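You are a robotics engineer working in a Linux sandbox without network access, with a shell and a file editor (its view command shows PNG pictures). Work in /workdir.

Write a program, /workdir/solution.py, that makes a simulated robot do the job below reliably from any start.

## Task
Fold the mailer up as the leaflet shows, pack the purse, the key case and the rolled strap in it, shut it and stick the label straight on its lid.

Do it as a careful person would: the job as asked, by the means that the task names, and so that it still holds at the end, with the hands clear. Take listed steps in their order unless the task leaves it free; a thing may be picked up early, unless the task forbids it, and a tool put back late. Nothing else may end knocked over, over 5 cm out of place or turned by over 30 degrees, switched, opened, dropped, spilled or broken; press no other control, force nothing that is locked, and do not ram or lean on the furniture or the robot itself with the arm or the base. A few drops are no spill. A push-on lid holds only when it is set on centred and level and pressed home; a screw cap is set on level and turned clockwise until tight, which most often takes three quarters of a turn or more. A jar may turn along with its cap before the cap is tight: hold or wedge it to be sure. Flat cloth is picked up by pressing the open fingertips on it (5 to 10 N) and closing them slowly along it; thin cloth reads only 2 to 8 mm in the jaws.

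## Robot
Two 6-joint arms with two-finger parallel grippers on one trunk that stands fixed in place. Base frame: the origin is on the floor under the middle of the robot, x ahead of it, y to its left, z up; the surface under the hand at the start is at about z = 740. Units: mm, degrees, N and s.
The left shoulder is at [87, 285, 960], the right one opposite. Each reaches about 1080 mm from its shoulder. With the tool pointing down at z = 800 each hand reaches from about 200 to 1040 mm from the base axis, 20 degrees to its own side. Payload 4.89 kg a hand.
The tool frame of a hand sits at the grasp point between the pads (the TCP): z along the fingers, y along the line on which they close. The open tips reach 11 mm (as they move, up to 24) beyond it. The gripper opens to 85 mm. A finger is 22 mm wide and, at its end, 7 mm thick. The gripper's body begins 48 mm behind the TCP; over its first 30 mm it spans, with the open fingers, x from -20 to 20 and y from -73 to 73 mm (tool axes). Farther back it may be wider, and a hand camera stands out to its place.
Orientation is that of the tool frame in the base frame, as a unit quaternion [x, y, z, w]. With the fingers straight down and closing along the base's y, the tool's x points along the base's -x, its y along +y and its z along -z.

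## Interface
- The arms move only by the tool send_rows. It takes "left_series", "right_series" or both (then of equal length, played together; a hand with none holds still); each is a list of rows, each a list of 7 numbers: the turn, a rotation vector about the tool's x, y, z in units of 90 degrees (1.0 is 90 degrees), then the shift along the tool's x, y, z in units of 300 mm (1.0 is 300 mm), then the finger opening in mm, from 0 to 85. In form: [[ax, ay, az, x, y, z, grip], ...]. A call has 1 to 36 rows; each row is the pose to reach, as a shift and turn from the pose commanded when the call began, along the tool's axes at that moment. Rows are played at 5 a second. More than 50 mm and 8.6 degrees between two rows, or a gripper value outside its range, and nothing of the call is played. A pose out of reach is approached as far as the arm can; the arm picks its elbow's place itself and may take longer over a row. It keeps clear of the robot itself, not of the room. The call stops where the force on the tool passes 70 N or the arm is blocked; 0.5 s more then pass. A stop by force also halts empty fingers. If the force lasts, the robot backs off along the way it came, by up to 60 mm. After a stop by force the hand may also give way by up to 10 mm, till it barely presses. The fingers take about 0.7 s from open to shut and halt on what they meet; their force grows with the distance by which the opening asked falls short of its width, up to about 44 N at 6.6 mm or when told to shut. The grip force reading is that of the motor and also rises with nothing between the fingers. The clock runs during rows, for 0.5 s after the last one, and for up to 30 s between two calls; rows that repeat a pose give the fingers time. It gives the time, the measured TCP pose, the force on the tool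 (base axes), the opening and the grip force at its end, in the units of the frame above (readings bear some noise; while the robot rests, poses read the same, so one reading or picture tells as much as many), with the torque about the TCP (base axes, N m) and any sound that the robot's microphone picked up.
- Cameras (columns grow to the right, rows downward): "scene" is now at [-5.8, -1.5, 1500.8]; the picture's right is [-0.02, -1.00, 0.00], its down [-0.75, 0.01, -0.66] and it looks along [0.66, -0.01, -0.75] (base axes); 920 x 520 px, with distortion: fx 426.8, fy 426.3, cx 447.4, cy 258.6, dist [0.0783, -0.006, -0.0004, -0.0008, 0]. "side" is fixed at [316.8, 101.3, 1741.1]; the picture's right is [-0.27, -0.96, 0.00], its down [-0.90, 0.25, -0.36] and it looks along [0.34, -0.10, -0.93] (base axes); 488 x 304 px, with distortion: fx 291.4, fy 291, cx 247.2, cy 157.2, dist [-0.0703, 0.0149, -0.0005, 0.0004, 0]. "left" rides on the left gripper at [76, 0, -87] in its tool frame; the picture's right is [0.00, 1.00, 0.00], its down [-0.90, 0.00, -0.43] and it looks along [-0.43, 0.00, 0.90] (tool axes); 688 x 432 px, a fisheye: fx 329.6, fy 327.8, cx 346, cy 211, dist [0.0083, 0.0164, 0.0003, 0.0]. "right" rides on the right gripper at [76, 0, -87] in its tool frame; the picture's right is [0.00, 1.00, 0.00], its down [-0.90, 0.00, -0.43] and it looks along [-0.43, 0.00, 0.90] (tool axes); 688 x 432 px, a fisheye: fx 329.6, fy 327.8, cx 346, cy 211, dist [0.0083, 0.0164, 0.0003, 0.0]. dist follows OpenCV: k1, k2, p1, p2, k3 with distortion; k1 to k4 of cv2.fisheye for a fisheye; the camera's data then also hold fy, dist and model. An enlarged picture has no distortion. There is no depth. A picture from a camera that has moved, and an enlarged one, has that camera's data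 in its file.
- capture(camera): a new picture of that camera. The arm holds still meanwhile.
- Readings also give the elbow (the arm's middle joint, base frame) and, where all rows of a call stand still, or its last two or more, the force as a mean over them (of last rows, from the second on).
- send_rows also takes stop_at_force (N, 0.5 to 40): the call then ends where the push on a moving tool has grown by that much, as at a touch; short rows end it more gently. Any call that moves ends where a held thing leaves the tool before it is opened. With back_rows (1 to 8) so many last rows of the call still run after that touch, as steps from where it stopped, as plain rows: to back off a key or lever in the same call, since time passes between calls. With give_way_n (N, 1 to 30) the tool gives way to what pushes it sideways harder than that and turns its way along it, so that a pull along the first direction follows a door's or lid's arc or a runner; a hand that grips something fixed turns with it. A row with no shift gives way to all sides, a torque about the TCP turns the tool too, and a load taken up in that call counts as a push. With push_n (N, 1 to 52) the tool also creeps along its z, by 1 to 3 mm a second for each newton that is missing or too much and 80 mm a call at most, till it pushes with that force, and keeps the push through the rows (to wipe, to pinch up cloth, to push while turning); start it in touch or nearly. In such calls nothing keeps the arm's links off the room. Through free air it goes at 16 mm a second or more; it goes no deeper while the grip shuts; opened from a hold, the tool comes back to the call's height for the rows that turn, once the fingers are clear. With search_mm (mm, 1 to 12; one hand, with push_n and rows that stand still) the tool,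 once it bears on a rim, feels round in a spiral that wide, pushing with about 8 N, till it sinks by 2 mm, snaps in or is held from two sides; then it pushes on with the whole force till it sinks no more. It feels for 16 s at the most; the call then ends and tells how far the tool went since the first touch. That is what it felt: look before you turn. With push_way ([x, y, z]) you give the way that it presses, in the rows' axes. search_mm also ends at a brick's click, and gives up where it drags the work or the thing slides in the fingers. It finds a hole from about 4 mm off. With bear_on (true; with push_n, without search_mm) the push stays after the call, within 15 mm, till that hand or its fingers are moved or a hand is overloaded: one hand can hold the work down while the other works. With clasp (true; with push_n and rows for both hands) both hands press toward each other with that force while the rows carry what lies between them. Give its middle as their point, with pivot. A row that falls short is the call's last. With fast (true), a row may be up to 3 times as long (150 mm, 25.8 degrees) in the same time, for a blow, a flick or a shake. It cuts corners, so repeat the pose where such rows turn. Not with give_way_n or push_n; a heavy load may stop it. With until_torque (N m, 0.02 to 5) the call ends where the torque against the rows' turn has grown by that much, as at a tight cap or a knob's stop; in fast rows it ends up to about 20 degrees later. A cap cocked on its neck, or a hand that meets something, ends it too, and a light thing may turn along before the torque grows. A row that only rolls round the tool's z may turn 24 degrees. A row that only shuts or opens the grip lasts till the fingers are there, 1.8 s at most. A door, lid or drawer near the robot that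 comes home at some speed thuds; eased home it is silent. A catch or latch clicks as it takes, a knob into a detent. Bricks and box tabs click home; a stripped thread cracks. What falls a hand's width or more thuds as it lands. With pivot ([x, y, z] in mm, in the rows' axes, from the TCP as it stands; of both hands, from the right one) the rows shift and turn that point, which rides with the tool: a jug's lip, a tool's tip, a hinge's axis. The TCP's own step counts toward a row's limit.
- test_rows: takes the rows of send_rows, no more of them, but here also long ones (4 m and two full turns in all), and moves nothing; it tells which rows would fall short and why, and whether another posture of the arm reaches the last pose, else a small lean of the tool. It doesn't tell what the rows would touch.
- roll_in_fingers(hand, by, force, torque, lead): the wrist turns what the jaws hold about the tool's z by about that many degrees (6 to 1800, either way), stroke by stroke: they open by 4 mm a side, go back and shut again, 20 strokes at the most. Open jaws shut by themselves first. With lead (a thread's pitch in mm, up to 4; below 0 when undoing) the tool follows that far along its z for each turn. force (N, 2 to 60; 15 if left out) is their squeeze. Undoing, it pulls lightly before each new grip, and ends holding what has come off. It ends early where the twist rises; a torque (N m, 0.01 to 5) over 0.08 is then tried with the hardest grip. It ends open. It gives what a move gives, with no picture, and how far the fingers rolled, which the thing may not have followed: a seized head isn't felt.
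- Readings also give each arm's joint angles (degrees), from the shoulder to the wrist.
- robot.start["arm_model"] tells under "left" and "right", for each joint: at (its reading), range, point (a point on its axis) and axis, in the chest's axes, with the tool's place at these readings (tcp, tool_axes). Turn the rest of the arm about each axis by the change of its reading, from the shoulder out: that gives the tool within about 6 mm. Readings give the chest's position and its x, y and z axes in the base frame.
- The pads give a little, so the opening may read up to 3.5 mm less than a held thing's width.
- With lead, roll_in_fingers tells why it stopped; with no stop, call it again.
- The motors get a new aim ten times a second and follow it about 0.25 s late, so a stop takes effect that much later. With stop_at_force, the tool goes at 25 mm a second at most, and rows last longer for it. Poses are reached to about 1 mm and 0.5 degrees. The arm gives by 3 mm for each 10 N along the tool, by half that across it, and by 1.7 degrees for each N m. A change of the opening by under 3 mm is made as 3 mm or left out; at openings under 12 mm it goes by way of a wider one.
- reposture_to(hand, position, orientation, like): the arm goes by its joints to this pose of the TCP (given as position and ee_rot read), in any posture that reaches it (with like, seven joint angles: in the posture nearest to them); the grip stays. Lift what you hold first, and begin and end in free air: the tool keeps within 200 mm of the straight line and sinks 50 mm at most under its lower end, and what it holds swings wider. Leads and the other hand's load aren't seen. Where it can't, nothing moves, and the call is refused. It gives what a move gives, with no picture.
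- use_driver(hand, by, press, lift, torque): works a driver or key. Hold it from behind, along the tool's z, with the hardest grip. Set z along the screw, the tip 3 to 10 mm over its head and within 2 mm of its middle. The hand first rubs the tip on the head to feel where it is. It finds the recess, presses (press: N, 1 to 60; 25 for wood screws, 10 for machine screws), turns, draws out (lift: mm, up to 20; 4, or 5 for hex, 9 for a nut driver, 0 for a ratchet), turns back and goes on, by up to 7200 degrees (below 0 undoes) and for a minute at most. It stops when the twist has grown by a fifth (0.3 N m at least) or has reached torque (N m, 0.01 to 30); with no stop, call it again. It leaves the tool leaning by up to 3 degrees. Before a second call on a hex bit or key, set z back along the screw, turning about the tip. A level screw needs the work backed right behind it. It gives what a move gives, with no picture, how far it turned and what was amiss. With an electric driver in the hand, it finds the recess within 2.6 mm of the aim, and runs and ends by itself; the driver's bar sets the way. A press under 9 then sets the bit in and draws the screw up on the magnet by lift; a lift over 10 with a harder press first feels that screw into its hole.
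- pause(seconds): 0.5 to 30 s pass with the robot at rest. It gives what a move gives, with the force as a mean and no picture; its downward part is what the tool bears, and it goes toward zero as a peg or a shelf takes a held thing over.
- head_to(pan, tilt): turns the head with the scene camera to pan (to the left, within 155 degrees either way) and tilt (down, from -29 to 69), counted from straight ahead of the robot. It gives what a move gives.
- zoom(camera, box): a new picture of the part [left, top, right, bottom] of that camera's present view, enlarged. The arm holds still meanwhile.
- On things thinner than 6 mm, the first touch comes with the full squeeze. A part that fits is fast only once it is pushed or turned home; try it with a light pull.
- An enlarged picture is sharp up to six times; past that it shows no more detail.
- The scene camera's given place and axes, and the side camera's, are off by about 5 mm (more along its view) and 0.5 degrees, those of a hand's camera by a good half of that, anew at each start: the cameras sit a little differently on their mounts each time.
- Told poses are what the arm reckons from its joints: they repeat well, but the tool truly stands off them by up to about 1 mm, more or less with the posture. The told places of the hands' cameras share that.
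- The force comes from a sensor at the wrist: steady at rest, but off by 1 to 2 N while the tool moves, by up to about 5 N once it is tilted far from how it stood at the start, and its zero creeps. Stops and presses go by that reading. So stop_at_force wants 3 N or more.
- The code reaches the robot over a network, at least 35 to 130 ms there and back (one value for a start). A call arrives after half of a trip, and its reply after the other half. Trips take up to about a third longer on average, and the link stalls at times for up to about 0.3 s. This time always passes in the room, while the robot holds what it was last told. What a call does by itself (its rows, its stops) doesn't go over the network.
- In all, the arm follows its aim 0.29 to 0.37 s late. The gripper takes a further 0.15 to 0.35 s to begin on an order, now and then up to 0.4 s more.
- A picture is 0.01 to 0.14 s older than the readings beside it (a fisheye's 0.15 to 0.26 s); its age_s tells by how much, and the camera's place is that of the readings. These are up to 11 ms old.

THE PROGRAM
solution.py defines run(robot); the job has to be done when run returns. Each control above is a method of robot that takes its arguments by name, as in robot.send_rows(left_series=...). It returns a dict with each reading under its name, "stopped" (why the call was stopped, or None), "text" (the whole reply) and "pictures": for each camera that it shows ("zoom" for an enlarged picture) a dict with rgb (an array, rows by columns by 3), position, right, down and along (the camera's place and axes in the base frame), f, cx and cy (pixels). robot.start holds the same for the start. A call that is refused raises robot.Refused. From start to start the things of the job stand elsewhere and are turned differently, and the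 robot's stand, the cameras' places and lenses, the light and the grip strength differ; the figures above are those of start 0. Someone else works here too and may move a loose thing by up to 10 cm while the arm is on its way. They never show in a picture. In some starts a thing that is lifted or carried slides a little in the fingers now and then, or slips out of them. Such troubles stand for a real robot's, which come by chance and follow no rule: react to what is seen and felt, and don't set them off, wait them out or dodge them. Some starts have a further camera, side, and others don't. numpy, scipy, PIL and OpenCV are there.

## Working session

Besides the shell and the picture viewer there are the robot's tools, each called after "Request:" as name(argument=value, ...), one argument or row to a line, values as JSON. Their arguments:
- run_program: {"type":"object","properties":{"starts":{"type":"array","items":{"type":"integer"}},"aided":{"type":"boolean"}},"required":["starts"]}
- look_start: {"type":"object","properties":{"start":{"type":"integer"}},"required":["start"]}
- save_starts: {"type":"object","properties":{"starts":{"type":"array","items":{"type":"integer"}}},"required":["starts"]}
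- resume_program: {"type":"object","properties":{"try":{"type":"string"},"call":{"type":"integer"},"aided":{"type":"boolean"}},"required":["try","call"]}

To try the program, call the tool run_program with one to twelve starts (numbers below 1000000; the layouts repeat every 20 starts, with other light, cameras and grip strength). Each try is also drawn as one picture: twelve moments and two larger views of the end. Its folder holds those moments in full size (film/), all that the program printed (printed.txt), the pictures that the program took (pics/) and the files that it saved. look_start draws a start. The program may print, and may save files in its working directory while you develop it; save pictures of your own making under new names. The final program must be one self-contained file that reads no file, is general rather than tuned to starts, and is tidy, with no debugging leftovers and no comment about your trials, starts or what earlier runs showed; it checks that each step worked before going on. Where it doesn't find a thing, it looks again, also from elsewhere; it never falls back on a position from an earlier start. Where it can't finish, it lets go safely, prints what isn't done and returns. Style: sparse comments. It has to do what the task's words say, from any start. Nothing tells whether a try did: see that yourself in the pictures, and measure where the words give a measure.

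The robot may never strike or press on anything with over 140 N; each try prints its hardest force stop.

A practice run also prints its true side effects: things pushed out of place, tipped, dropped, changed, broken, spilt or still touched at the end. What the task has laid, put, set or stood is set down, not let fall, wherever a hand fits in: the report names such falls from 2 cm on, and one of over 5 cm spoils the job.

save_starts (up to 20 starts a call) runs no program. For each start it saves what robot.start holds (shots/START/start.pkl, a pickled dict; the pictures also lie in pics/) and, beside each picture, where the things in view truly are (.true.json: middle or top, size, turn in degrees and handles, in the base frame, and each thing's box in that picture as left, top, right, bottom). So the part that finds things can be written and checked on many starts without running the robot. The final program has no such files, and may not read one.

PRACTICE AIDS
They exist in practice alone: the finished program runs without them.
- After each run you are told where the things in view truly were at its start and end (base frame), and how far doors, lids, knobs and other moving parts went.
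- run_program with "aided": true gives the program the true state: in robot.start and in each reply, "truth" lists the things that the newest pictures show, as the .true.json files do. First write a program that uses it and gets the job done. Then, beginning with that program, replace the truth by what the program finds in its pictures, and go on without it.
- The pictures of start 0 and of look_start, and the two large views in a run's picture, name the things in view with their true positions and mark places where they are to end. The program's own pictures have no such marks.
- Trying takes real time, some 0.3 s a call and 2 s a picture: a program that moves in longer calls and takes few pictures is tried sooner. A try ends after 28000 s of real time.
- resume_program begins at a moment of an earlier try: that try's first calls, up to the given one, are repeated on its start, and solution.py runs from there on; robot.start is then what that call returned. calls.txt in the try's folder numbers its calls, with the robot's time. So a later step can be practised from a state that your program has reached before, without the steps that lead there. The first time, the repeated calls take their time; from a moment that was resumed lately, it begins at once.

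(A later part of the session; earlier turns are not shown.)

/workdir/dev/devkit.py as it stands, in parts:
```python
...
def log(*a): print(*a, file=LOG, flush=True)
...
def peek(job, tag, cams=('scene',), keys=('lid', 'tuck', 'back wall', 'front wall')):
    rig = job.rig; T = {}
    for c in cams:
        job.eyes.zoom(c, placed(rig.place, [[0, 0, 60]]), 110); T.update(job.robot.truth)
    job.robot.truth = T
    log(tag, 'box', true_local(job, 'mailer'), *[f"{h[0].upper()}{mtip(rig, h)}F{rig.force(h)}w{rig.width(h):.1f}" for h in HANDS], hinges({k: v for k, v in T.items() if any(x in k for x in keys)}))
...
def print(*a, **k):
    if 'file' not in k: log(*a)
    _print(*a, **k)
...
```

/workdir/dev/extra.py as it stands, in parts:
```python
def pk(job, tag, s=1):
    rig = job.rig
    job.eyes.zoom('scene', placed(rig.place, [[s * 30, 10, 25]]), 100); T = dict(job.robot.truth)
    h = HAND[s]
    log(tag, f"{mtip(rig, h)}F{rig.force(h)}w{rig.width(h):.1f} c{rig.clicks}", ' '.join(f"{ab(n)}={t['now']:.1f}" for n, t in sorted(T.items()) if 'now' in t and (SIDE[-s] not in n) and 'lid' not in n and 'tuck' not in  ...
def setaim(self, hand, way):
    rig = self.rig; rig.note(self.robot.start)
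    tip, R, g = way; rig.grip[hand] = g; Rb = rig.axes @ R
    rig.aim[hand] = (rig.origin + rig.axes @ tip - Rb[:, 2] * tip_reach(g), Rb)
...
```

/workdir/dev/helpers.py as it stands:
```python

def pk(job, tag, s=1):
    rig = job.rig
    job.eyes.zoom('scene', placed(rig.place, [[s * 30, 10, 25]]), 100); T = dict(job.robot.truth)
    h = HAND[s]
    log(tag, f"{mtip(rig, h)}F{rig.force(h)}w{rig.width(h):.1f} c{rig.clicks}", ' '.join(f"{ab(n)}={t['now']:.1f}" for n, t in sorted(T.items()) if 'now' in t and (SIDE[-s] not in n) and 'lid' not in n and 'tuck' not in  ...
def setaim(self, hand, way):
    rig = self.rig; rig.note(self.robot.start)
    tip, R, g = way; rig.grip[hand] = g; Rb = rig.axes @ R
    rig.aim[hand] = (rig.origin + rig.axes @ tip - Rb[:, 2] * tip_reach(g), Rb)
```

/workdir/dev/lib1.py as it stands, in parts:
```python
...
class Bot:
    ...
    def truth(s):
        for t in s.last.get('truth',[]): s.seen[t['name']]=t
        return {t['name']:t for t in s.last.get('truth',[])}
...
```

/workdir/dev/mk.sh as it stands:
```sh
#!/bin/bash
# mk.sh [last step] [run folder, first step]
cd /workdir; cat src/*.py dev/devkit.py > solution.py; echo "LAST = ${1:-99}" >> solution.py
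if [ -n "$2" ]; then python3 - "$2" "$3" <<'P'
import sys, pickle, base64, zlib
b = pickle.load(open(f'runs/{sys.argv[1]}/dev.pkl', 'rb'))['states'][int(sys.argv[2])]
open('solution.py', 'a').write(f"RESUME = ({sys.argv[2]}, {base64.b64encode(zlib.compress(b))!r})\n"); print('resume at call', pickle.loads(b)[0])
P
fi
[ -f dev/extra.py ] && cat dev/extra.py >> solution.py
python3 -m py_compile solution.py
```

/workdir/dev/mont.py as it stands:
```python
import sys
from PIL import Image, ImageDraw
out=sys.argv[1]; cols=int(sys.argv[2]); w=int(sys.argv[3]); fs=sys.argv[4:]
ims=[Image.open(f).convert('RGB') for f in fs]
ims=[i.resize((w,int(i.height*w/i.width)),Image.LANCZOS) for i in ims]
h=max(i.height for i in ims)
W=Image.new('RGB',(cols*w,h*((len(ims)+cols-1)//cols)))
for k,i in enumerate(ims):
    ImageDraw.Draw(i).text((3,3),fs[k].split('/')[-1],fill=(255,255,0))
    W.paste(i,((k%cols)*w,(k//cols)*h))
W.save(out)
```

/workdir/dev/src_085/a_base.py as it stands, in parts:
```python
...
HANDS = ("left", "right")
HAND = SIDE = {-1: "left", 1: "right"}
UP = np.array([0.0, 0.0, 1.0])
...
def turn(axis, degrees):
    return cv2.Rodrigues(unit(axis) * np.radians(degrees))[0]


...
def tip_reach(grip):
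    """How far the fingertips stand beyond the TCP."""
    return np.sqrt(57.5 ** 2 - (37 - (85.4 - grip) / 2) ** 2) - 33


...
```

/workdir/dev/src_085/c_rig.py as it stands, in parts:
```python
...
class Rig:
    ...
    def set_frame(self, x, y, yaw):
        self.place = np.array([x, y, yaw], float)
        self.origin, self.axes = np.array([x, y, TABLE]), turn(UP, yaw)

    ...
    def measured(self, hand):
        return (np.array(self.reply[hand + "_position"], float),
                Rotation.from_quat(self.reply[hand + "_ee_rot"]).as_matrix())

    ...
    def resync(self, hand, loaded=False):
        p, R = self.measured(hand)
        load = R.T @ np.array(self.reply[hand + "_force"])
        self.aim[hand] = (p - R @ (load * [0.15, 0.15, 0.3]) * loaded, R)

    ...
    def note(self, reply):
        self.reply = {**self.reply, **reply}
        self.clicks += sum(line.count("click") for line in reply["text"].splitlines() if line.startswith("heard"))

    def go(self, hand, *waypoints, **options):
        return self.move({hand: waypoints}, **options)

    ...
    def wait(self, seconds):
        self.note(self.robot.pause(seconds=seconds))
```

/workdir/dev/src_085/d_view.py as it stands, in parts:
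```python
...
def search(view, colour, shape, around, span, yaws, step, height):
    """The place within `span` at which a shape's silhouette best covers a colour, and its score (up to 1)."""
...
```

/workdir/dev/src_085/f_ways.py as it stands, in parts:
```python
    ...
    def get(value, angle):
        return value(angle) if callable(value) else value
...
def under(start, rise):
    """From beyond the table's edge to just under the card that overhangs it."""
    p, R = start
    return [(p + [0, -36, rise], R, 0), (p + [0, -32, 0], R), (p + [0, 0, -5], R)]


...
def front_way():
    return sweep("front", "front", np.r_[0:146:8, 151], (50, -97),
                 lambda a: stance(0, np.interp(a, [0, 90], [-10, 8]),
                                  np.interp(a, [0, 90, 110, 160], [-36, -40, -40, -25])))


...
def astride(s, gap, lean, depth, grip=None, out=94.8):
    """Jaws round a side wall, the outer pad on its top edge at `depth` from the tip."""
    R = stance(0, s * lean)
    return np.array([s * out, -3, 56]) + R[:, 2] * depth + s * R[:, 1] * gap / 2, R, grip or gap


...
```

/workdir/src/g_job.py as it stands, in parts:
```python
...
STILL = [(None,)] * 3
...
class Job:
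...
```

```bash
cd /workdir && cat > dev/clicks.py <<'E'
import glob,re,sys
for d in sorted(sum([glob.glob(f'runs/{a}_*') for a in sys.argv[1:]],[])):
    try: M=open(d+'/moves.txt').read().split('\n'); T=open(d+'/log.txt').read().split('\n')
    except: continue
    L=[l for l in M if ' roll_in:' in l]
    if not L: continue
    lo=min(int(re.search(r'roll_in:(\d+)',l).group(1)) for l in L)
    clicks={int(m.group(1)):l.count('click') for l in T if (m:=re.match(r'\s+#(\d+) > heard',l))}
    looks=[(int(m.group(1)),m.group(2)) for l in T if (m:=re.match(r'\s+look#(\d+).* b~(\d+)',l))]
    out=''
    for l in L:
        n=int(re.search(r'roll_in:(\d+)',l).group(1))-lo; c=int(re.match(r'#(\d+)',l).group(1))
        m=re.search(r'([LR])\[([^\]]*)\]F\[([^\]]*)\]w([\d.]+)',l)
        f=[float(x) for x in m.group(3).split()]
        if n==0: out+=' |'+m.group(1)+' b'+([b for k,b in looks if k<c] or ['?'])[-1]
        if n==1: out+=f' w{float(m.group(4)):.0f}'
        if n==5: out+=f' F{f[2]:.0f}'
        if clicks.get(c): out+=f' c{n}'
    print(d[5:].replace('start',''),out)
E
python3 dev/clicks.py 07 080 081 082 083 084 087 07?
```

```text
070_1002  |R b84 w19 F16 c5 |L b89 w20 F16 c5
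070_2006  |R b83 w20 F11 |R b84 w18 F10 c5 |L b89 w26 F9 c5
070_3007  |R b83 w20 F25 c5 |L b88 w21 F18 c5
070_4009  |R b83 w17 F16 c5 |L b88 w26 F10 c5
070_5010  |R b83 w17 F22 c5 |L b88 w23 F24 c5
070_6011  |R b83 w18 F14 c5 |L b89 w24 F14 c5
074_10017  |R b83 w17 F13 c5 |L b88 w15 F12 c5
074_8014  |R b83 w18 F17 c5 |L b88 w23 F6 c5
076_11018  |R b83 w24 F10 c5 |L b88 w22 F14 c5
076_12019  |R b83 w20 F20 c5 |L b89 w22 F11 c5
076_13000  |R b84 w17 F12 c5 |L b88 w26 F23 c5
076_3004  |R b83 w25 F10 c5 |L b89 w22 F10 c5
076_7013  |R b83 w20 F22 c5 |L b88 w24 F17 c5
076_9015  |R b83 w20 F18 c5 |L b89 w27 F11
080_11018  |R b84 w22 F23 c5 |L b88 w23 F12 c5
080_12019  |R b83 w19 F13 c5 |L b89 w26 F5
080_20001  |R b84 w23 F23 c5 |L b89 w25 F16 c5
080_42008  |R b83 w23 F9 |R b85 w18 F11 c5 |L b89 w22 F11 c5
080_5010  |R b83 w18 F20 c5 |L b88 w23 F18 c5
080_53012  |R b83 w19 F13 c5 |L b89 w26 F10 c5
080_7013  |R b84 w20 F20 c5 |L b88 w21 F22 c5
081_108009  |R b84 w18 F9 c5 |L b89 w15 c3 F16
081_11018  |R b83 w21 F10 c5 |L b88 w26 F11 c5
081_119016  |R b83 w19 F11 c5 |L b88 w25 F10 c5
081_31007  |R b83 w20 F5 c5 |L b88 w26 F13 c5
081_64002  |R b83 w20 F8 |R b84 w18 F13 c5 |L b89 w24 F11 c5
081_75003  |R b83 w22 F20 c5 |L b88 w26 F20 c5
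081_86005  |R b83 w20 F12 c5 |L b88 w26 F12 c5
081_97006  |R b82 w20 F12 c5 |L b88 w24 F11 c5
082_130016  |R b83 w17 F29 c5 |L b88 w20 F30 c5
082_141008  |R b83 w26 F8 c5 |L b89 w26 F6 c5
082_152005  |R b84 w24 F12 c5 |L b89 w24 F8 c5
082_163019  |R b83 w18 F11 c5 |L b89 w24 F28 c5
083_130016  |R b84 w19 F19 c5 |L b88 w21 F28 c5
083_141008  |R b82 w24 F8 |R b84 w18 F7 c5 |L b88 w26 F6
083_152005  |R b83 w24 F10 c5 |L b88 w26 F11 c5
083_163019  |R b83 w18 F17 c5 |L b88 w21 F28 c5
084_141008  |R b83 w25 F7 c5 |L b88 w26 F8 c5
084_163019  |R b84 w20 F16 c5 |L b89 w25 F23 c5
084_174000  |R b83 w24 F12 c5 |L b88 w26 F16 c5
084_185004  |R b83 w24 F11 c8 |L b89 w26 F11 c5
084_196011  |R b83 w25 F9 c5 |L b89 w27 F10 c5
084_207014  |R b83 w19 F16 c5 |L b89 w20 F14 c5
084_218017  |R b83 w23 F28 c5 |L b88 w18 F18 c5
084_64002  |R b82 w18 F11 c8 |L b88 w24 F16 c5
087_394011  |R b82 w20 F16 |R b85 w20 |R b85 w23 F5 |R b85 w18
087_405014  |R b83 w17 F10 c5
```

```bash
cd /workdir && cat dev/helpers.py > dev/extra.py && cat >> dev/extra.py <<'E'
def roll_in(self, s):
    rig, hand = self.rig, HAND[s]
    setaim(self, hand, astride(s, 9.5, 0, 53, 7))
    def at(depth, lean, grip): return astride(s, 9.5 - depth * np.sin(np.radians(lean)), lean, depth, grip)
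    rig.go(hand, at(50, 0, 7), at(50, 0, 14), *STILL[1:], at(30, -7, 14), step=5, swing=3); pk(self, 'up', s)
    rig.go(hand, at(30, -9, 8), *STILL); pk(self, 'squeezed', s)
    for d in (40, 47, 54):
        rig.go(hand, at(d, -8, 8), step=3, swing=2); pk(self, f'depth {d}', s)
Job.roll_in = roll_in
E
dev/mk.sh 11 087_start394011 11
```

```text
resume at call 94
```

Request:
resume_program(
  try="087_start394011",
  call=98,
  aided=true,
)

```text
start 394011: the program ran to its end; ended at 290 s after 10 calls; force stops 0; side effects: parcel front is still touched; parcel right side is still touched; parcel right inner is still touched; picture: runs/098_start394011/film.png
truly, at the start (base frame, mm): mailer middle [639.0, 181.0, 741.0], turned -127.0 degrees; purse middle [747.0, 443.0, 758.0], turned 96.0 degrees; mailer inside top [642.0, 179.0, 743.0], turned -127.0 degrees; key case middle [662.0, 443.0, 758.0], turned 85.0 degrees; rolled strap middle [577.0, 444.0, 759.0], turned -90.0 degrees; label middle [596.0, -219.0, 815.0], turned -103.0 degrees; order board middle [662.0, 443.0, 744.0], turned 90.0 degrees; mailer right inner wall middle [530.0, 35.0, 741.0], turned to 0.0 degrees (shut 90.0, open 0.0); label feeder middle [655.0, -232.0, 777.0], turned -103.0 degrees; mailer right wall top middle [548.0, 59.0, 741.0], turned to 0.0 degrees (shut 90.0, open 0.0); mailer right back ear middle [635.0, 42.0, 741.0], turned to 0.0 degrees (shut 90.0, open 0.0); mailer left front ear middle [642.0, 320.0, 741.0], turned to -0.0 degrees (shut 90.0, open 0.0); mailer right outer wall middle [566.0, 84.0, 741.0], turned to -0.0 degrees (shut 90.0, open 0.0); mailer right lid wing middle [708.0, 2.0, 741.0], turned to 0.0 degrees (shut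 90.0, open 0.0); mailer front wall middle [574.0, 229.0, 741.0], turned to 0.0 degrees (shut 90.0, open 0.0); mailer right front ear middle [506.0, 138.0, 741.0], turned to -0.0 degrees (shut 90.0, open 0.0)
truly, at the end (base frame, mm): mailer middle [513.0, 61.0, 741.0], turned -89.0 degrees; purse middle [747.0, 443.0, 758.0], turned 96.0 degrees; mailer inside top [517.0, 61.0, 743.0], turned -89.0 degrees; key case middle [662.0, 443.0, 758.0], turned 85.0 degrees; rolled strap middle [577.0, 444.0, 759.0], turned -90.0 degrees; label middle [596.0, -219.0, 815.0], turned -103.0 degrees; mailer right inner wall middle [514.0, -26.0, 771.0], turned to 108.1 degrees (shut 90.0, open 0.0); mailer right outer wall middle [514.0, -32.0, 769.0], turned to 90.5 degrees (shut 90.0, open 0.0); mailer right wall top middle [514.0, -28.0, 798.0], turned to 72.0 degrees (shut 90.0, open 0.0); mailer right front ear middle [483.0, -29.0, 768.0], turned to 90.0 degrees (shut 90.0, open 0.0); mailer left front ear middle [482.0, 153.0, 768.0], turned to 85.0 degrees (shut 90.0, open 0.0); mailer front wall middle [459.0, 61.0, 769.0], turned to 90.2 degrees (shut 90.0, open 0.0); mailer left outer wall middle [512.0, 177.0, 758.0], turned to 36.2 degrees (shut 90.0, open 0.0); mailer left back ear middle [546.0, 153.0, 771.0], turned to 85.7 degrees (shut 90.0, open 0.0); mailer right lid wing middle [582.0, -40.0, 849.0], turned to 0.1 degrees (shut 90.0, open 0.0); mailer left wall top middle [512.0, 202.0, 776.0], turned to 1.3 degrees (shut 90.0, open 0.0)
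truly, parts that move: mailer right inner wall turns from 90 (shut) to 0 (open) degrees: 0 at the start, 0 to 117.6 on the way, 108.1 at the end; mailer right wall top turns from 90 (shut) to 0 (open) degrees: 0 at the start, 0 to 72 on the way, 72 at the end; mailer right back ear turns from 90 (shut) to 0 (open) degrees: 0 at the start, 0 to 90 on the way, 90 at the end; mailer left front ear turns from 90 (shut) to 0 (open) degrees: -0 at the start, -0 to 86.9 on the way, 85 at the end; mailer right outer wall turns from 90 (shut) to 0 (open) degrees: -0 at the start, -0 to 90.5 on the way, 90.5 at the end; mailer right lid wing turns from 90 (shut) to 0 (open) degrees: 0 at the start, 0 to 0.1 on the way, 0.1 at the end; mailer front wall turns from 90 (shut) to 0 (open) degrees: 0 at the start, 0 to 91.6 on the way, 90.2 at the end; mailer right front ear turns from 90 (shut) to 0 (open) degrees: -0 at the start, -0 to 90 on the way, 90 at the end
```

```bash
cd /workdir && cat $(ls -d runs/* | tail -1)/log.txt
```

```text
== 11 roll in the right side call 94 t266
up [91.5 -3.4 24.8]F[ 0.5 -0.6 -3.1]w14.8 c0 fw=91.4 rbe=89.9 rfe=89.8 riw=113.7 row=90.4 rwt=62.0
squeezed [92.4 -3.4 25.9]F[3.  0.1 0. ]w12.7 c0 fw=91.4 rbe=90.0 rfe=90.0 riw=117.6 row=90.5 rwt=62.1
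depth 40 [91.6 -2.1 22. ]F[ 4.6 -2.6 13.6]w13.1 c0 fw=91.2 rbe=90.0 rfe=90.0 riw=116.0 row=90.5 rwt=63.7
depth 47 [91.8 -1.5 19.9]F[ 2.7 -1.5 24.9]w13.7 c0 fw=90.3 rbe=90.0 rfe=90.0 riw=110.5 row=90.5 rwt=69.6
depth 54 [91.6 -0.7 13.8]F[ 3.5 -0.6 26.4]w13.7 c0 fw=90.2 rbe=90.0 rfe=90.0 riw=108.2 row=90.5 rwt=72.0
```

```bash
cd /workdir && cat runs/086_start394011/printed.txt | cut -c1-250; grep -n -i -B3 "refus\|farther" runs/086_start394011/calls.txt | cut -c1-260 | head -20; cat runs/086_start405014/printed.txt | cut -c1-250; sed -n 36,50p runs/086_start405014/calls.txt | cut -c1-260
```

```text
Trying to roll in the right side: the tabs haven't clicked home
Trying to roll in the right side: row 1 steps farther than a row can; nothing moved
Trying to roll in the right side: stopped in row 10 (right hand): the force on the tool passed its limit at 73 N (the readings are from after the stop); the commanded pose is now the measured one
Trying to roll in the right side: the tabs haven't clicked home
Not done: roll in the right side, roll in the left side, move the box back from the edge, pack the purse, pack the key case, pack the rolled strap, fold the tuck flap, fold the right wing, fold the left wing, shut the lid, lay the label on the lid, r
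Trying to fold up the front wall: stopped in row 21 (left hand): the force on the tool passed its limit at 70 N (the readings are from after the stop); the commanded pose is now the measured one
Trying to fold up the front wall: the mailer is nowhere to be seen
Trying to fold up the front wall: the mailer is nowhere to be seen
Trying to fold up the front wall: the mailer is nowhere to be seen
Not done: fold up the front wall, fold up the back wall, fold in the right front ear, fold in the right back ear, fold in the left front ear, fold in the left back ear, stand the back wall upright, raise the left side, raise the right side, roll in t
36 55.4 s send_rows
37 55.4 s zoom
38 57.6 s send_rows
39 59.2 s send_rows
40 60.7 s send_rows
41 61.9 s send_rows
42 61.9 s zoom
43 64.5 s send_rows
44 68.3 s send_rows
45 70.2 s send_rows
46 76.5 s send_rows
47 78.3 s send_rows
48 83.6 s send_rows
49 85.4 s send_rows
50 87.1 s send_rows
```

```bash
cd /workdir && sed -n 50,66p runs/086_start405014/calls.txt | tr '\n' ';'; echo; sed -n 117,128p runs/086_start394011/calls.txt | tr '\n' ';'; echo; grep -n "fold_front" runs/087_start405014/moves.txt; grep -h "fold_front:" runs/08[0-4]_*/moves.txt | grep " L" | awk '{print $3}' | sort | uniq -c; grep -B1 -A6 "== 2" runs/087_start405014/log.txt | cut -c1-200
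```

```text
50 87.1 s send_rows;51 89.6 s send_rows;52 89.7 s zoom;53 92.7 s send_rows;54 95.1 s send_rows;55 96.9 s send_rows;56 102.0 s send_rows;57 103.0 s send_rows;58 104.4 s send_rows;59 108.5 s send_rows;60 109.3 s send_rows;61 110.6 s send_rows;62 110.6 s capture;63 113.8 s send_rows;64 113.9 s capture;65 114.7 s send_rows;66 117.2 s send_rows;
117 313.1 s capture;118 313.9 s zoom;119 315.2 s capture;120 315.6 s capture;121 315.9 s capture;122 316.1 s capture;123 316.4 s capture;124 318.6 s send_rows;125 318.7 s zoom;126 324.9 s send_rows;127 331.4 s send_rows;128 334.7 s send_rows;
32:#53 t96 fold_front:965 R[  52. -130.  -38.]F[-0.4  2.  -0.3]w0.0
33:#54 t98 fold_front:966 L[-46.  22.   6.]F[-0.4  0.3  0.4]w0.0
34:#55 t100 fold_front:966 L[-45.  23.   2.]F[ -3.  -11.7  39.6]w0.0
35:#56 t105 fold_front:967 R[ 50. -21.  28.]F[-0.4 -6.7  7. ]w0.0
36:#58 t119 fold_front:969 R[ 131. -101.  129.]F[-1.1  0.2  0. ]w0.0
37:#59 t120 fold_front:970 L[-45.  23.  72.]F[-0.3  0.1 -0.6]w0.0
47:#74 t178 fold_front_ear:990 R[200. -80. 130.]F[ 0.4 -0.6 -1. ]w0.0
53:#85 t211 fold_front_ear:990 L[-201.  -80.  130.]F[0.4 0.7 0.2]w0.0
     14 fold_front:963
      7 fold_front:967
     48 fold_front:968
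     24 fold_front:972
  look#52 crease_back [667.7  67.8 -91.2] err[-0.8  0.7 -0.2] sh0.88 b~34  | 
== 2 fold up the front wall call 52 t93
  look#60 expect [670.7  67.1 -89.6] err[-1.1  0.7 -0.6] sh0.59 f~85 b~33  | bw=33 fw=84 lfe=-6 rfe=-6
  angle front 84
== 3 fold up the back wall call 60 t120
  look#68 fold_back [667.9  66.7 -90.4] err[ 0.3 -0.1 -0.4] sh0.75 f~84 b~89  | lbe=-13 lfe=-6 rfe=-6
== 4 fold in the right front ear call 68 t158
  look#70 hold [667.9  66.7 -90.4] err[ 0.3 -0.1 -0.4] sh0.73 f~84 b~89  | lfe=-6 rfe=-6
```

```bash
cd /workdir && cat dev/helpers.py > dev/extra.py && cat >> dev/extra.py <<'E'
def fold_front(self):
    rig = self.rig; rig.note(self.robot.start)
    log(self.robot.start['text'][:1500])
    for h in HANDS: rig.grip[h] = 0; rig.resync(h)
    peek(self, 'stop', ('scene', 'left', 'right'), ('wall', 'ear', 'lid'))
    log(self.robot.truth['mailer'])
Job.fold_front = fold_front
E
dev/mk.sh 2 087_start405014 2
```

```text
resume at call 52
```

Request:
resume_program(
  try="086_start405014",
  call=56,
  aided=true,
)

```text
start 405014: the program ran to its end; ended at 102 s after 3 calls; force stops 1, the hardest at 70 N; side effects: parcel is still touched; parcel front is still touched; picture: runs/099_start405014/film.png
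truly, at the start (base frame, mm): mailer middle [684.0, 69.0, 741.0], turned -105.0 degrees; purse middle [702.0, 385.0, 758.0], turned -81.0 degrees; mailer inside top [688.0, 68.0, 743.0], turned -105.0 degrees; key case middle [787.0, 389.0, 758.0], turned -92.0 degrees; rolled strap middle [872.0, 394.0, 759.0], turned 93.0 degrees; label middle [752.0, -240.0, 815.0], turned -94.0 degrees; mailer right inner wall middle [636.0, -106.0, 741.0], turned to 0.0 degrees (shut 90.0, open 0.0); mailer right wall top middle [644.0, -77.0, 741.0], turned to 0.0 degrees (shut 90.0, open 0.0); mailer right front ear middle [577.0, -19.0, 741.0], turned to -0.0 degrees (shut 90.0, open 0.0); mailer left front ear middle [637.0, 200.0, 741.0], turned to -0.0 degrees (shut 90.0, open 0.0); mailer right outer wall middle [652.0, -47.0, 741.0], turned to -0.0 degrees (shut 90.0, open 0.0); mailer left inner wall middle [733.0, 245.0, 741.0], turned to 0.0 degrees (shut 90.0, open 0.0); mailer left wall top middle [725.0, 216.0, 741.0], turned to 0.0 degrees (shut 90.0, open 0.0); mailer right back ear middle [731.0, -61.0, 741.0], turned to 0.0 degrees (shut 90.0, open 0.0); mailer left outer wall middle [717.0, 186.0, 741.0], turned to -0.0 degrees (shut 90.0, open 0.0); order board middle [787.0, 389.0, 744.0], turned -87.0 degrees
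truly, at the end (base frame, mm): mailer middle [675.0, 66.0, 741.0], turned -88.0 degrees; purse middle [702.0, 385.0, 758.0], turned -81.0 degrees; mailer inside top [679.0, 66.0, 743.0], turned -88.0 degrees; key case middle [787.0, 389.0, 758.0], turned -92.0 degrees; rolled strap middle [872.0, 394.0, 759.0], turned 93.0 degrees; label middle [752.0, -240.0, 815.0], turned -94.0 degrees; mailer front wall middle [640.0, 65.0, 761.0], turned to 133.7 degrees (shut 90.0, open 0.0); mailer right front ear middle [642.0, -49.0, 761.0], turned to -1.0 degrees (shut 90.0, open 0.0); mailer back wall middle [752.0, 68.0, 756.0], turned to 32.4 degrees (shut 90.0, open 0.0); mailer left outer wall middle [671.0, 187.0, 742.0], turned to 0.2 degrees (shut 90.0, open 0.0); mailer left front ear middle [635.0, 178.0, 761.0], turned to -1.0 degrees (shut 90.0, open 0.0); mailer left back ear middle [748.0, 182.0, 756.0], turned to 0.2 degrees (shut 90.0, open 0.0); mailer right outer wall middle [679.0, -55.0, 742.0], turned to 0.3 degrees (shut 90.0, open 0.0); mailer left wall top middle [671.0, 218.0, 742.0], turned to 0.1 degrees (shut 90.0, open 0.0); mailer right wall top middle [680.0, -86.0, 742.0], turned to 0.4 degrees (shut 90.0, open 0.0); mailer left inner wall middle [670.0, 248.0, 742.0], turned to -0.2 degrees (shut 90.0, open 0.0)
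truly, parts that move: mailer right inner wall turns from 90 (shut) to 0 (open) degrees: 0 at the start, 0 to 0 on the way, -0 at the end; mailer right wall top turns from 90 (shut) to 0 (open) degrees: 0 at the start, 0 to 0.5 on the way, 0.4 at the end; mailer right front ear turns from 90 (shut) to 0 (open) degrees: -0 at the start, -1 to 0.1 on the way, -1 at the end; mailer left front ear turns from 90 (shut) to 0 (open) degrees: -0 at the start, -1 to 0.1 on the way, -1 at the end; mailer right outer wall turns from 90 (shut) to 0 (open) degrees: -0 at the start, -0 to 0.5 on the way, 0.3 at the end; mailer left inner wall turns from 90 (shut) to 0 (open) degrees: 0 at the start, -0.2 to 0 on the way, -0.2 at the end; mailer left wall top turns from 90 (shut) to 0 (open) degrees: 0 at the start, 0 to 0.4 on the way, 0.1 at the end; mailer right back ear turns from 90 (shut) to 0 (open) degrees: 0 at the start, 0 to 0.1 on the way, 0.1 at the end
```

```bash
cd /workdir && d=$(ls -d runs/* | tail -1); cat $d/log.txt; ls $d/pics | tail; python3 dev/mont.py pics/m.png 3 520 $(ls $d/pics/*zoom.png | tail -3)
```

```text
== 2 fold up the front wall call 52 t93
clock: 102.0
left_position: [693.0, 118.4, 767.4]
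left_ee_rot: [0.011, 0.994, -0.105, 0.0]
left_force: [-1.2, 1.1, 0.6]
left_wrist_torque: [-0.12, -0.08, 0.01]
left_grip_width: 0.0
left_gripper_force: 25.7
left_joint angles: [10.3, 42.4, 0.0, 91.7, 136.2, 78.1, 9.3]
left_elbow: [341.0, 362.1, 1274.1]
right_position: [633.0, 15.3, 791.8]
right_ee_rot: [0.006, 0.967, 0.066, 0.246]
right_force: [-0.1, 1.0, 2.9]
right_wrist_torque: [-0.12, 0.05, -0.04]
right_grip_width: 0.0
right_gripper_force: 26.2
right_joint angles: [28.9, 42.0, 0.0, 103.1, 173.9, 97.0, 27.8]
right_elbow: [306.1, -277.2, 1276.0]
right joints allow a turn about the tool's z of: [140.0, -200.0]
chest position: [0.2, 0.2, 960.1]
chest axes: [[1.0, 0.0, -0.0003], [0.0, 1.0, -0.0001], [0.0003, 0.0001, 1.0]]
head pan, tilt: [10.2, 45.0]
stops so far: 1, the hardest at 70 N
stopped in row 21 (left hand): the force on the tool passed its limit at 70 N (the readings are from after the stop); the commanded pose is now the measured one
stop box [1.6 7.4 1.  3.2 0. ] L[-46.1  24.3   3.7]F[-1.1 -1.2  0.6]w0.0 R[ 49.9 -22.1  30.7]F[-1.  -0.1  2.9]w0.0 bw=32 fw=134
{'name': 'mailer', 'centre': [675.0, 66.0, 741.0], 'size': [186.0, 108.0, 3.0], 'yaw': -88.0, 'tilt': 0, 'foot_top_z': [740.0, 743.0]}
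073_zoom.json
073_zoom.png
074_zoom.json
074_zoom.png
075_zoom.json
075_zoom.png
```

```bash
cd /workdir && cat dev/helpers.py > dev/extra.py && cat >> dev/extra.py <<'E'
def fold_front(self):
    rig, way = self.rig, front_way(); rig.note(self.robot.start)
    for h in HANDS: rig.grip[h] = 0; rig.resync(h)
    p, R = rig.measured('right'); tip, Rl = under(way[0], 70)[1]
    Q = R @ Rl.T; yaw = np.degrees(np.arctan2(Q[1, 0], Q[0, 0])); o = p + R[:, 2] * tip_reach(0) - turn(UP, yaw) @ tip
    log('frame', o, yaw, 'was', rig.place); rig.set_frame(o[0], o[1], yaw)
    peek(self, 'start', keys=('front wall', 'back wall'))
    rig.go("right", under(way[0], 0)[2], *way[:9]); peek(self, 'w8', keys=('front wall', 'back wall'))
    for i in range(9, len(way), 2):
        rig.go("right", *way[i:i + 2]); peek(self, f'w{i + 1}', keys=('front wall', 'back wall'))
    rig.wait(10); peek(self, 'wait', keys=('front wall', 'back wall'))
Job.fold_front = fold_front
E
dev/mk.sh 2 087_start405014 2
```

```text
resume at call 52
```

View /workdir/pics/m.png

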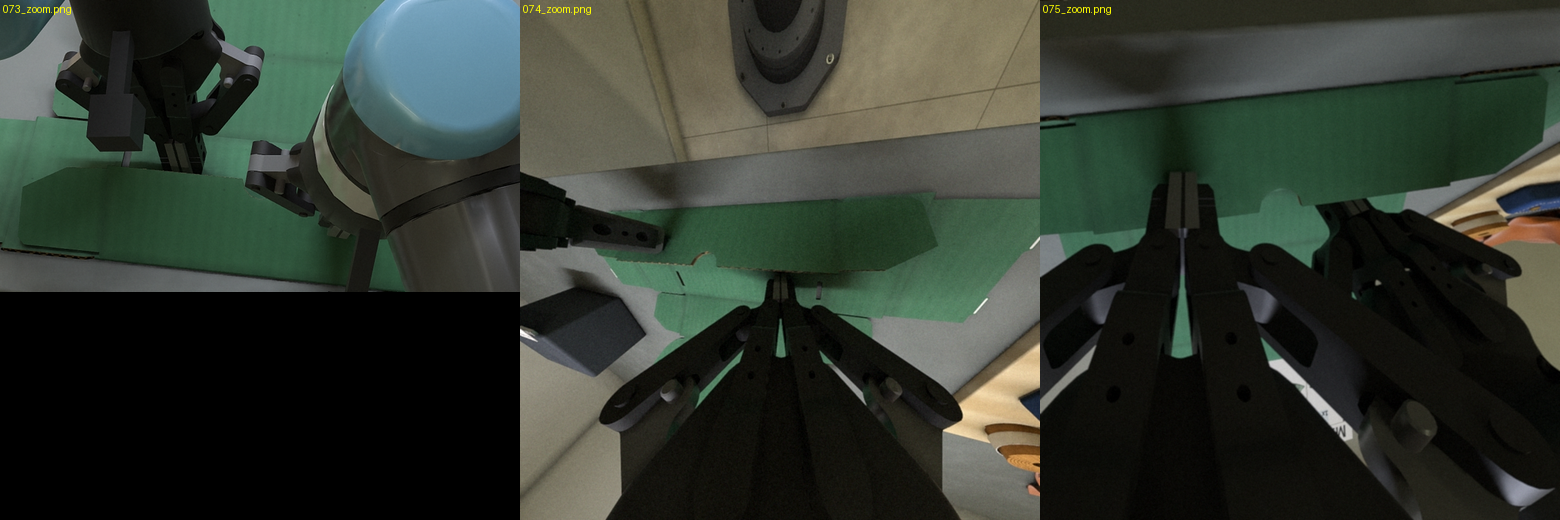

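Request:
resume_program(
  try="086_start405014",
  call=55,
  aided=true,
)

```text
start 405014: the program ran to its end; ended at 117 s after 17 calls; force stops 0; side effects: parcel is still touched; parcel front is still touched; picture: runs/100_start405014/film.png
truly, at the start (base frame, mm): mailer middle [684.0, 69.0, 741.0], turned -105.0 degrees; purse middle [702.0, 385.0, 758.0], turned -81.0 degrees; mailer inside top [688.0, 68.0, 743.0], turned -105.0 degrees; key case middle [787.0, 389.0, 758.0], turned -92.0 degrees; rolled strap middle [872.0, 394.0, 759.0], turned 93.0 degrees; label middle [752.0, -240.0, 815.0], turned -94.0 degrees; mailer right inner wall middle [636.0, -106.0, 741.0], turned to 0.0 degrees (shut 90.0, open 0.0); mailer right wall top middle [644.0, -77.0, 741.0], turned to 0.0 degrees (shut 90.0, open 0.0); mailer right front ear middle [577.0, -19.0, 741.0], turned to -0.0 degrees (shut 90.0, open 0.0); mailer left front ear middle [637.0, 200.0, 741.0], turned to -0.0 degrees (shut 90.0, open 0.0); mailer right outer wall middle [652.0, -47.0, 741.0], turned to -0.0 degrees (shut 90.0, open 0.0); mailer left inner wall middle [733.0, 245.0, 741.0], turned to 0.0 degrees (shut 90.0, open 0.0); mailer left wall top middle [725.0, 216.0, 741.0], turned to 0.0 degrees (shut 90.0, open 0.0); mailer right back ear middle [731.0, -61.0, 741.0], turned to 0.0 degrees (shut 90.0, open 0.0); mailer left outer wall middle [717.0, 186.0, 741.0], turned to -0.0 degrees (shut 90.0, open 0.0); order board middle [787.0, 389.0, 744.0], turned -87.0 degrees
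truly, at the end (base frame, mm): mailer middle [670.0, 66.0, 741.0], turned -90.0 degrees; purse middle [702.0, 385.0, 758.0], turned -81.0 degrees; mailer inside top [674.0, 66.0, 743.0], turned -90.0 degrees; key case middle [787.0, 389.0, 758.0], turned -92.0 degrees; rolled strap middle [872.0, 394.0, 759.0], turned 93.0 degrees; label middle [752.0, -240.0, 815.0], turned -94.0 degrees; mailer front wall middle [638.0, 66.0, 758.0], turned to 142.1 degrees (shut 90.0, open 0.0); mailer right front ear middle [633.0, -47.0, 763.0], turned to -16.5 degrees (shut 90.0, open 0.0); mailer back wall middle [747.0, 66.0, 757.0], turned to 33.2 degrees (shut 90.0, open 0.0); mailer left outer wall middle [670.0, 187.0, 742.0], turned to 0.3 degrees (shut 90.0, open 0.0); mailer left back ear middle [746.0, 180.0, 756.0], turned to 0.2 degrees (shut 90.0, open 0.0); mailer left front ear middle [632.0, 179.0, 763.0], turned to -16.5 degrees (shut 90.0, open 0.0); mailer right outer wall middle [670.0, -55.0, 742.0], turned to 0.1 degrees (shut 90.0, open 0.0); mailer left wall top middle [670.0, 218.0, 742.0], turned to 0.4 degrees (shut 90.0, open 0.0); mailer right wall top middle [670.0, -86.0, 742.0], turned to 0.5 degrees (shut 90.0, open 0.0); mailer right back ear middle [746.0, -47.0, 756.0], turned to 0.1 degrees (shut 90.0, open 0.0)
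truly, parts that move: mailer right inner wall turns from 90 (shut) to 0 (open) degrees: 0 at the start, 0 to 0 on the way, -0 at the end; mailer right wall top turns from 90 (shut) to 0 (open) degrees: 0 at the start, 0 to 0.5 on the way, 0.5 at the end; mailer right front ear turns from 90 (shut) to 0 (open) degrees: -0 at the start, -16.5 to 0.1 on the way, -16.5 at the end; mailer left front ear turns from 90 (shut) to 0 (open) degrees: -0 at the start, -16.5 to 0.1 on the way, -16.5 at the end; mailer right outer wall turns from 90 (shut) to 0 (open) degrees: -0 at the start, -0 to 0.5 on the way, 0.1 at the end; mailer left inner wall turns from 90 (shut) to 0 (open) degrees: 0 at the start, 0 to 0 on the way, -0 at the end; mailer left wall top turns from 90 (shut) to 0 (open) degrees: 0 at the start, 0 to 0.4 on the way, 0.4 at the end; mailer right back ear turns from 90 (shut) to 0 (open) degrees: 0 at the start, 0 to 0.1 on the way, 0.1 at the end
```

```bash
cd /workdir && d=$(ls -d runs/* | tail -1); cat $d/log.txt
```

```text
== 2 fold up the front wall call 52 t93
frame [665.3  66.5 738.7] -91.1245473183934 was [667.7  67.8 -91.2]
start box [-0.5  1.7  1.   0.1  0. ] L[-45.9  24.8   2.2]F[ -2.8 -11.2  39.5]w0.0 R[  50.  -129.   -36.9]F[-0.7  2.1 -0.4]w0.0 bw=33
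w8 box [0.4 3.7 1.  1.1 0. ] L[-45.5  25.9   2.1]F[-1.6 -6.8 39.1]w0.0 R[ 50.9 -84.1  34.7]F[-0.8 -1.   0.1]w0.0 bw=33 fw=58
w10 box [0.4 3.7 1.  1.1 0. ] L[-45.4  26.1   2.1]F[-1.4 -5.8 38.6]w0.0 R[ 49.8 -72.   41.2]F[-1.5 -1.6 -2.9]w0.0 bw=33 fw=75
w12 box [0.4 3.7 1.  1.1 0. ] L[-45.4  26.2   2.1]F[-1.2 -5.5 38.5]w0.0 R[ 50.1 -58.5  45.4]F[-1.9 -2.5 -1.6]w0.0 bw=33 fw=90
w14 box [0.4 3.7 1.  1.1 0. ] L[-45.4  26.2   2.1]F[-0.6 -5.3 38.7]w0.0 R[ 49.8 -44.1  44.6]F[-2.1 -1.7 -0.1]w0.0 bw=33 fw=106
w16 box [0.4 3.7 1.  1.1 0. ] L[-45.3  26.3   2.1]F[-0.8 -5.1 38.4]w0.0 R[ 50.  -31.6  40.1]F[-2.4 -1.6  2.1]w0.0 bw=33 fw=122
w18 box [0.4 3.7 1.  1.1 0. ] L[-45.4  26.3   2.2]F[-0.9 -5.  38.2]w0.0 R[ 50.3 -21.9  31.8]F[-0.5 -3.8  4.3]w0.0 bw=33 fw=137
w20 box [0.4 4.7 1.  1.1 0. ] L[-45.4  26.4   2.2]F[-0.7 -4.  38.2]w0.0 R[ 50.1 -19.   29. ]F[-0.2 -5.9  6.1]w0.0 bw=33 fw=141
wait box [0.4 4.7 1.  1.1 0. ] L[-45.2  27.1   2.2]F[-0.7 -2.8 39.8]w0.0 R[ 50.  -18.   28.6]F[ 0.7 -2.8  5.8]w0.0 bw=33 fw=142
```

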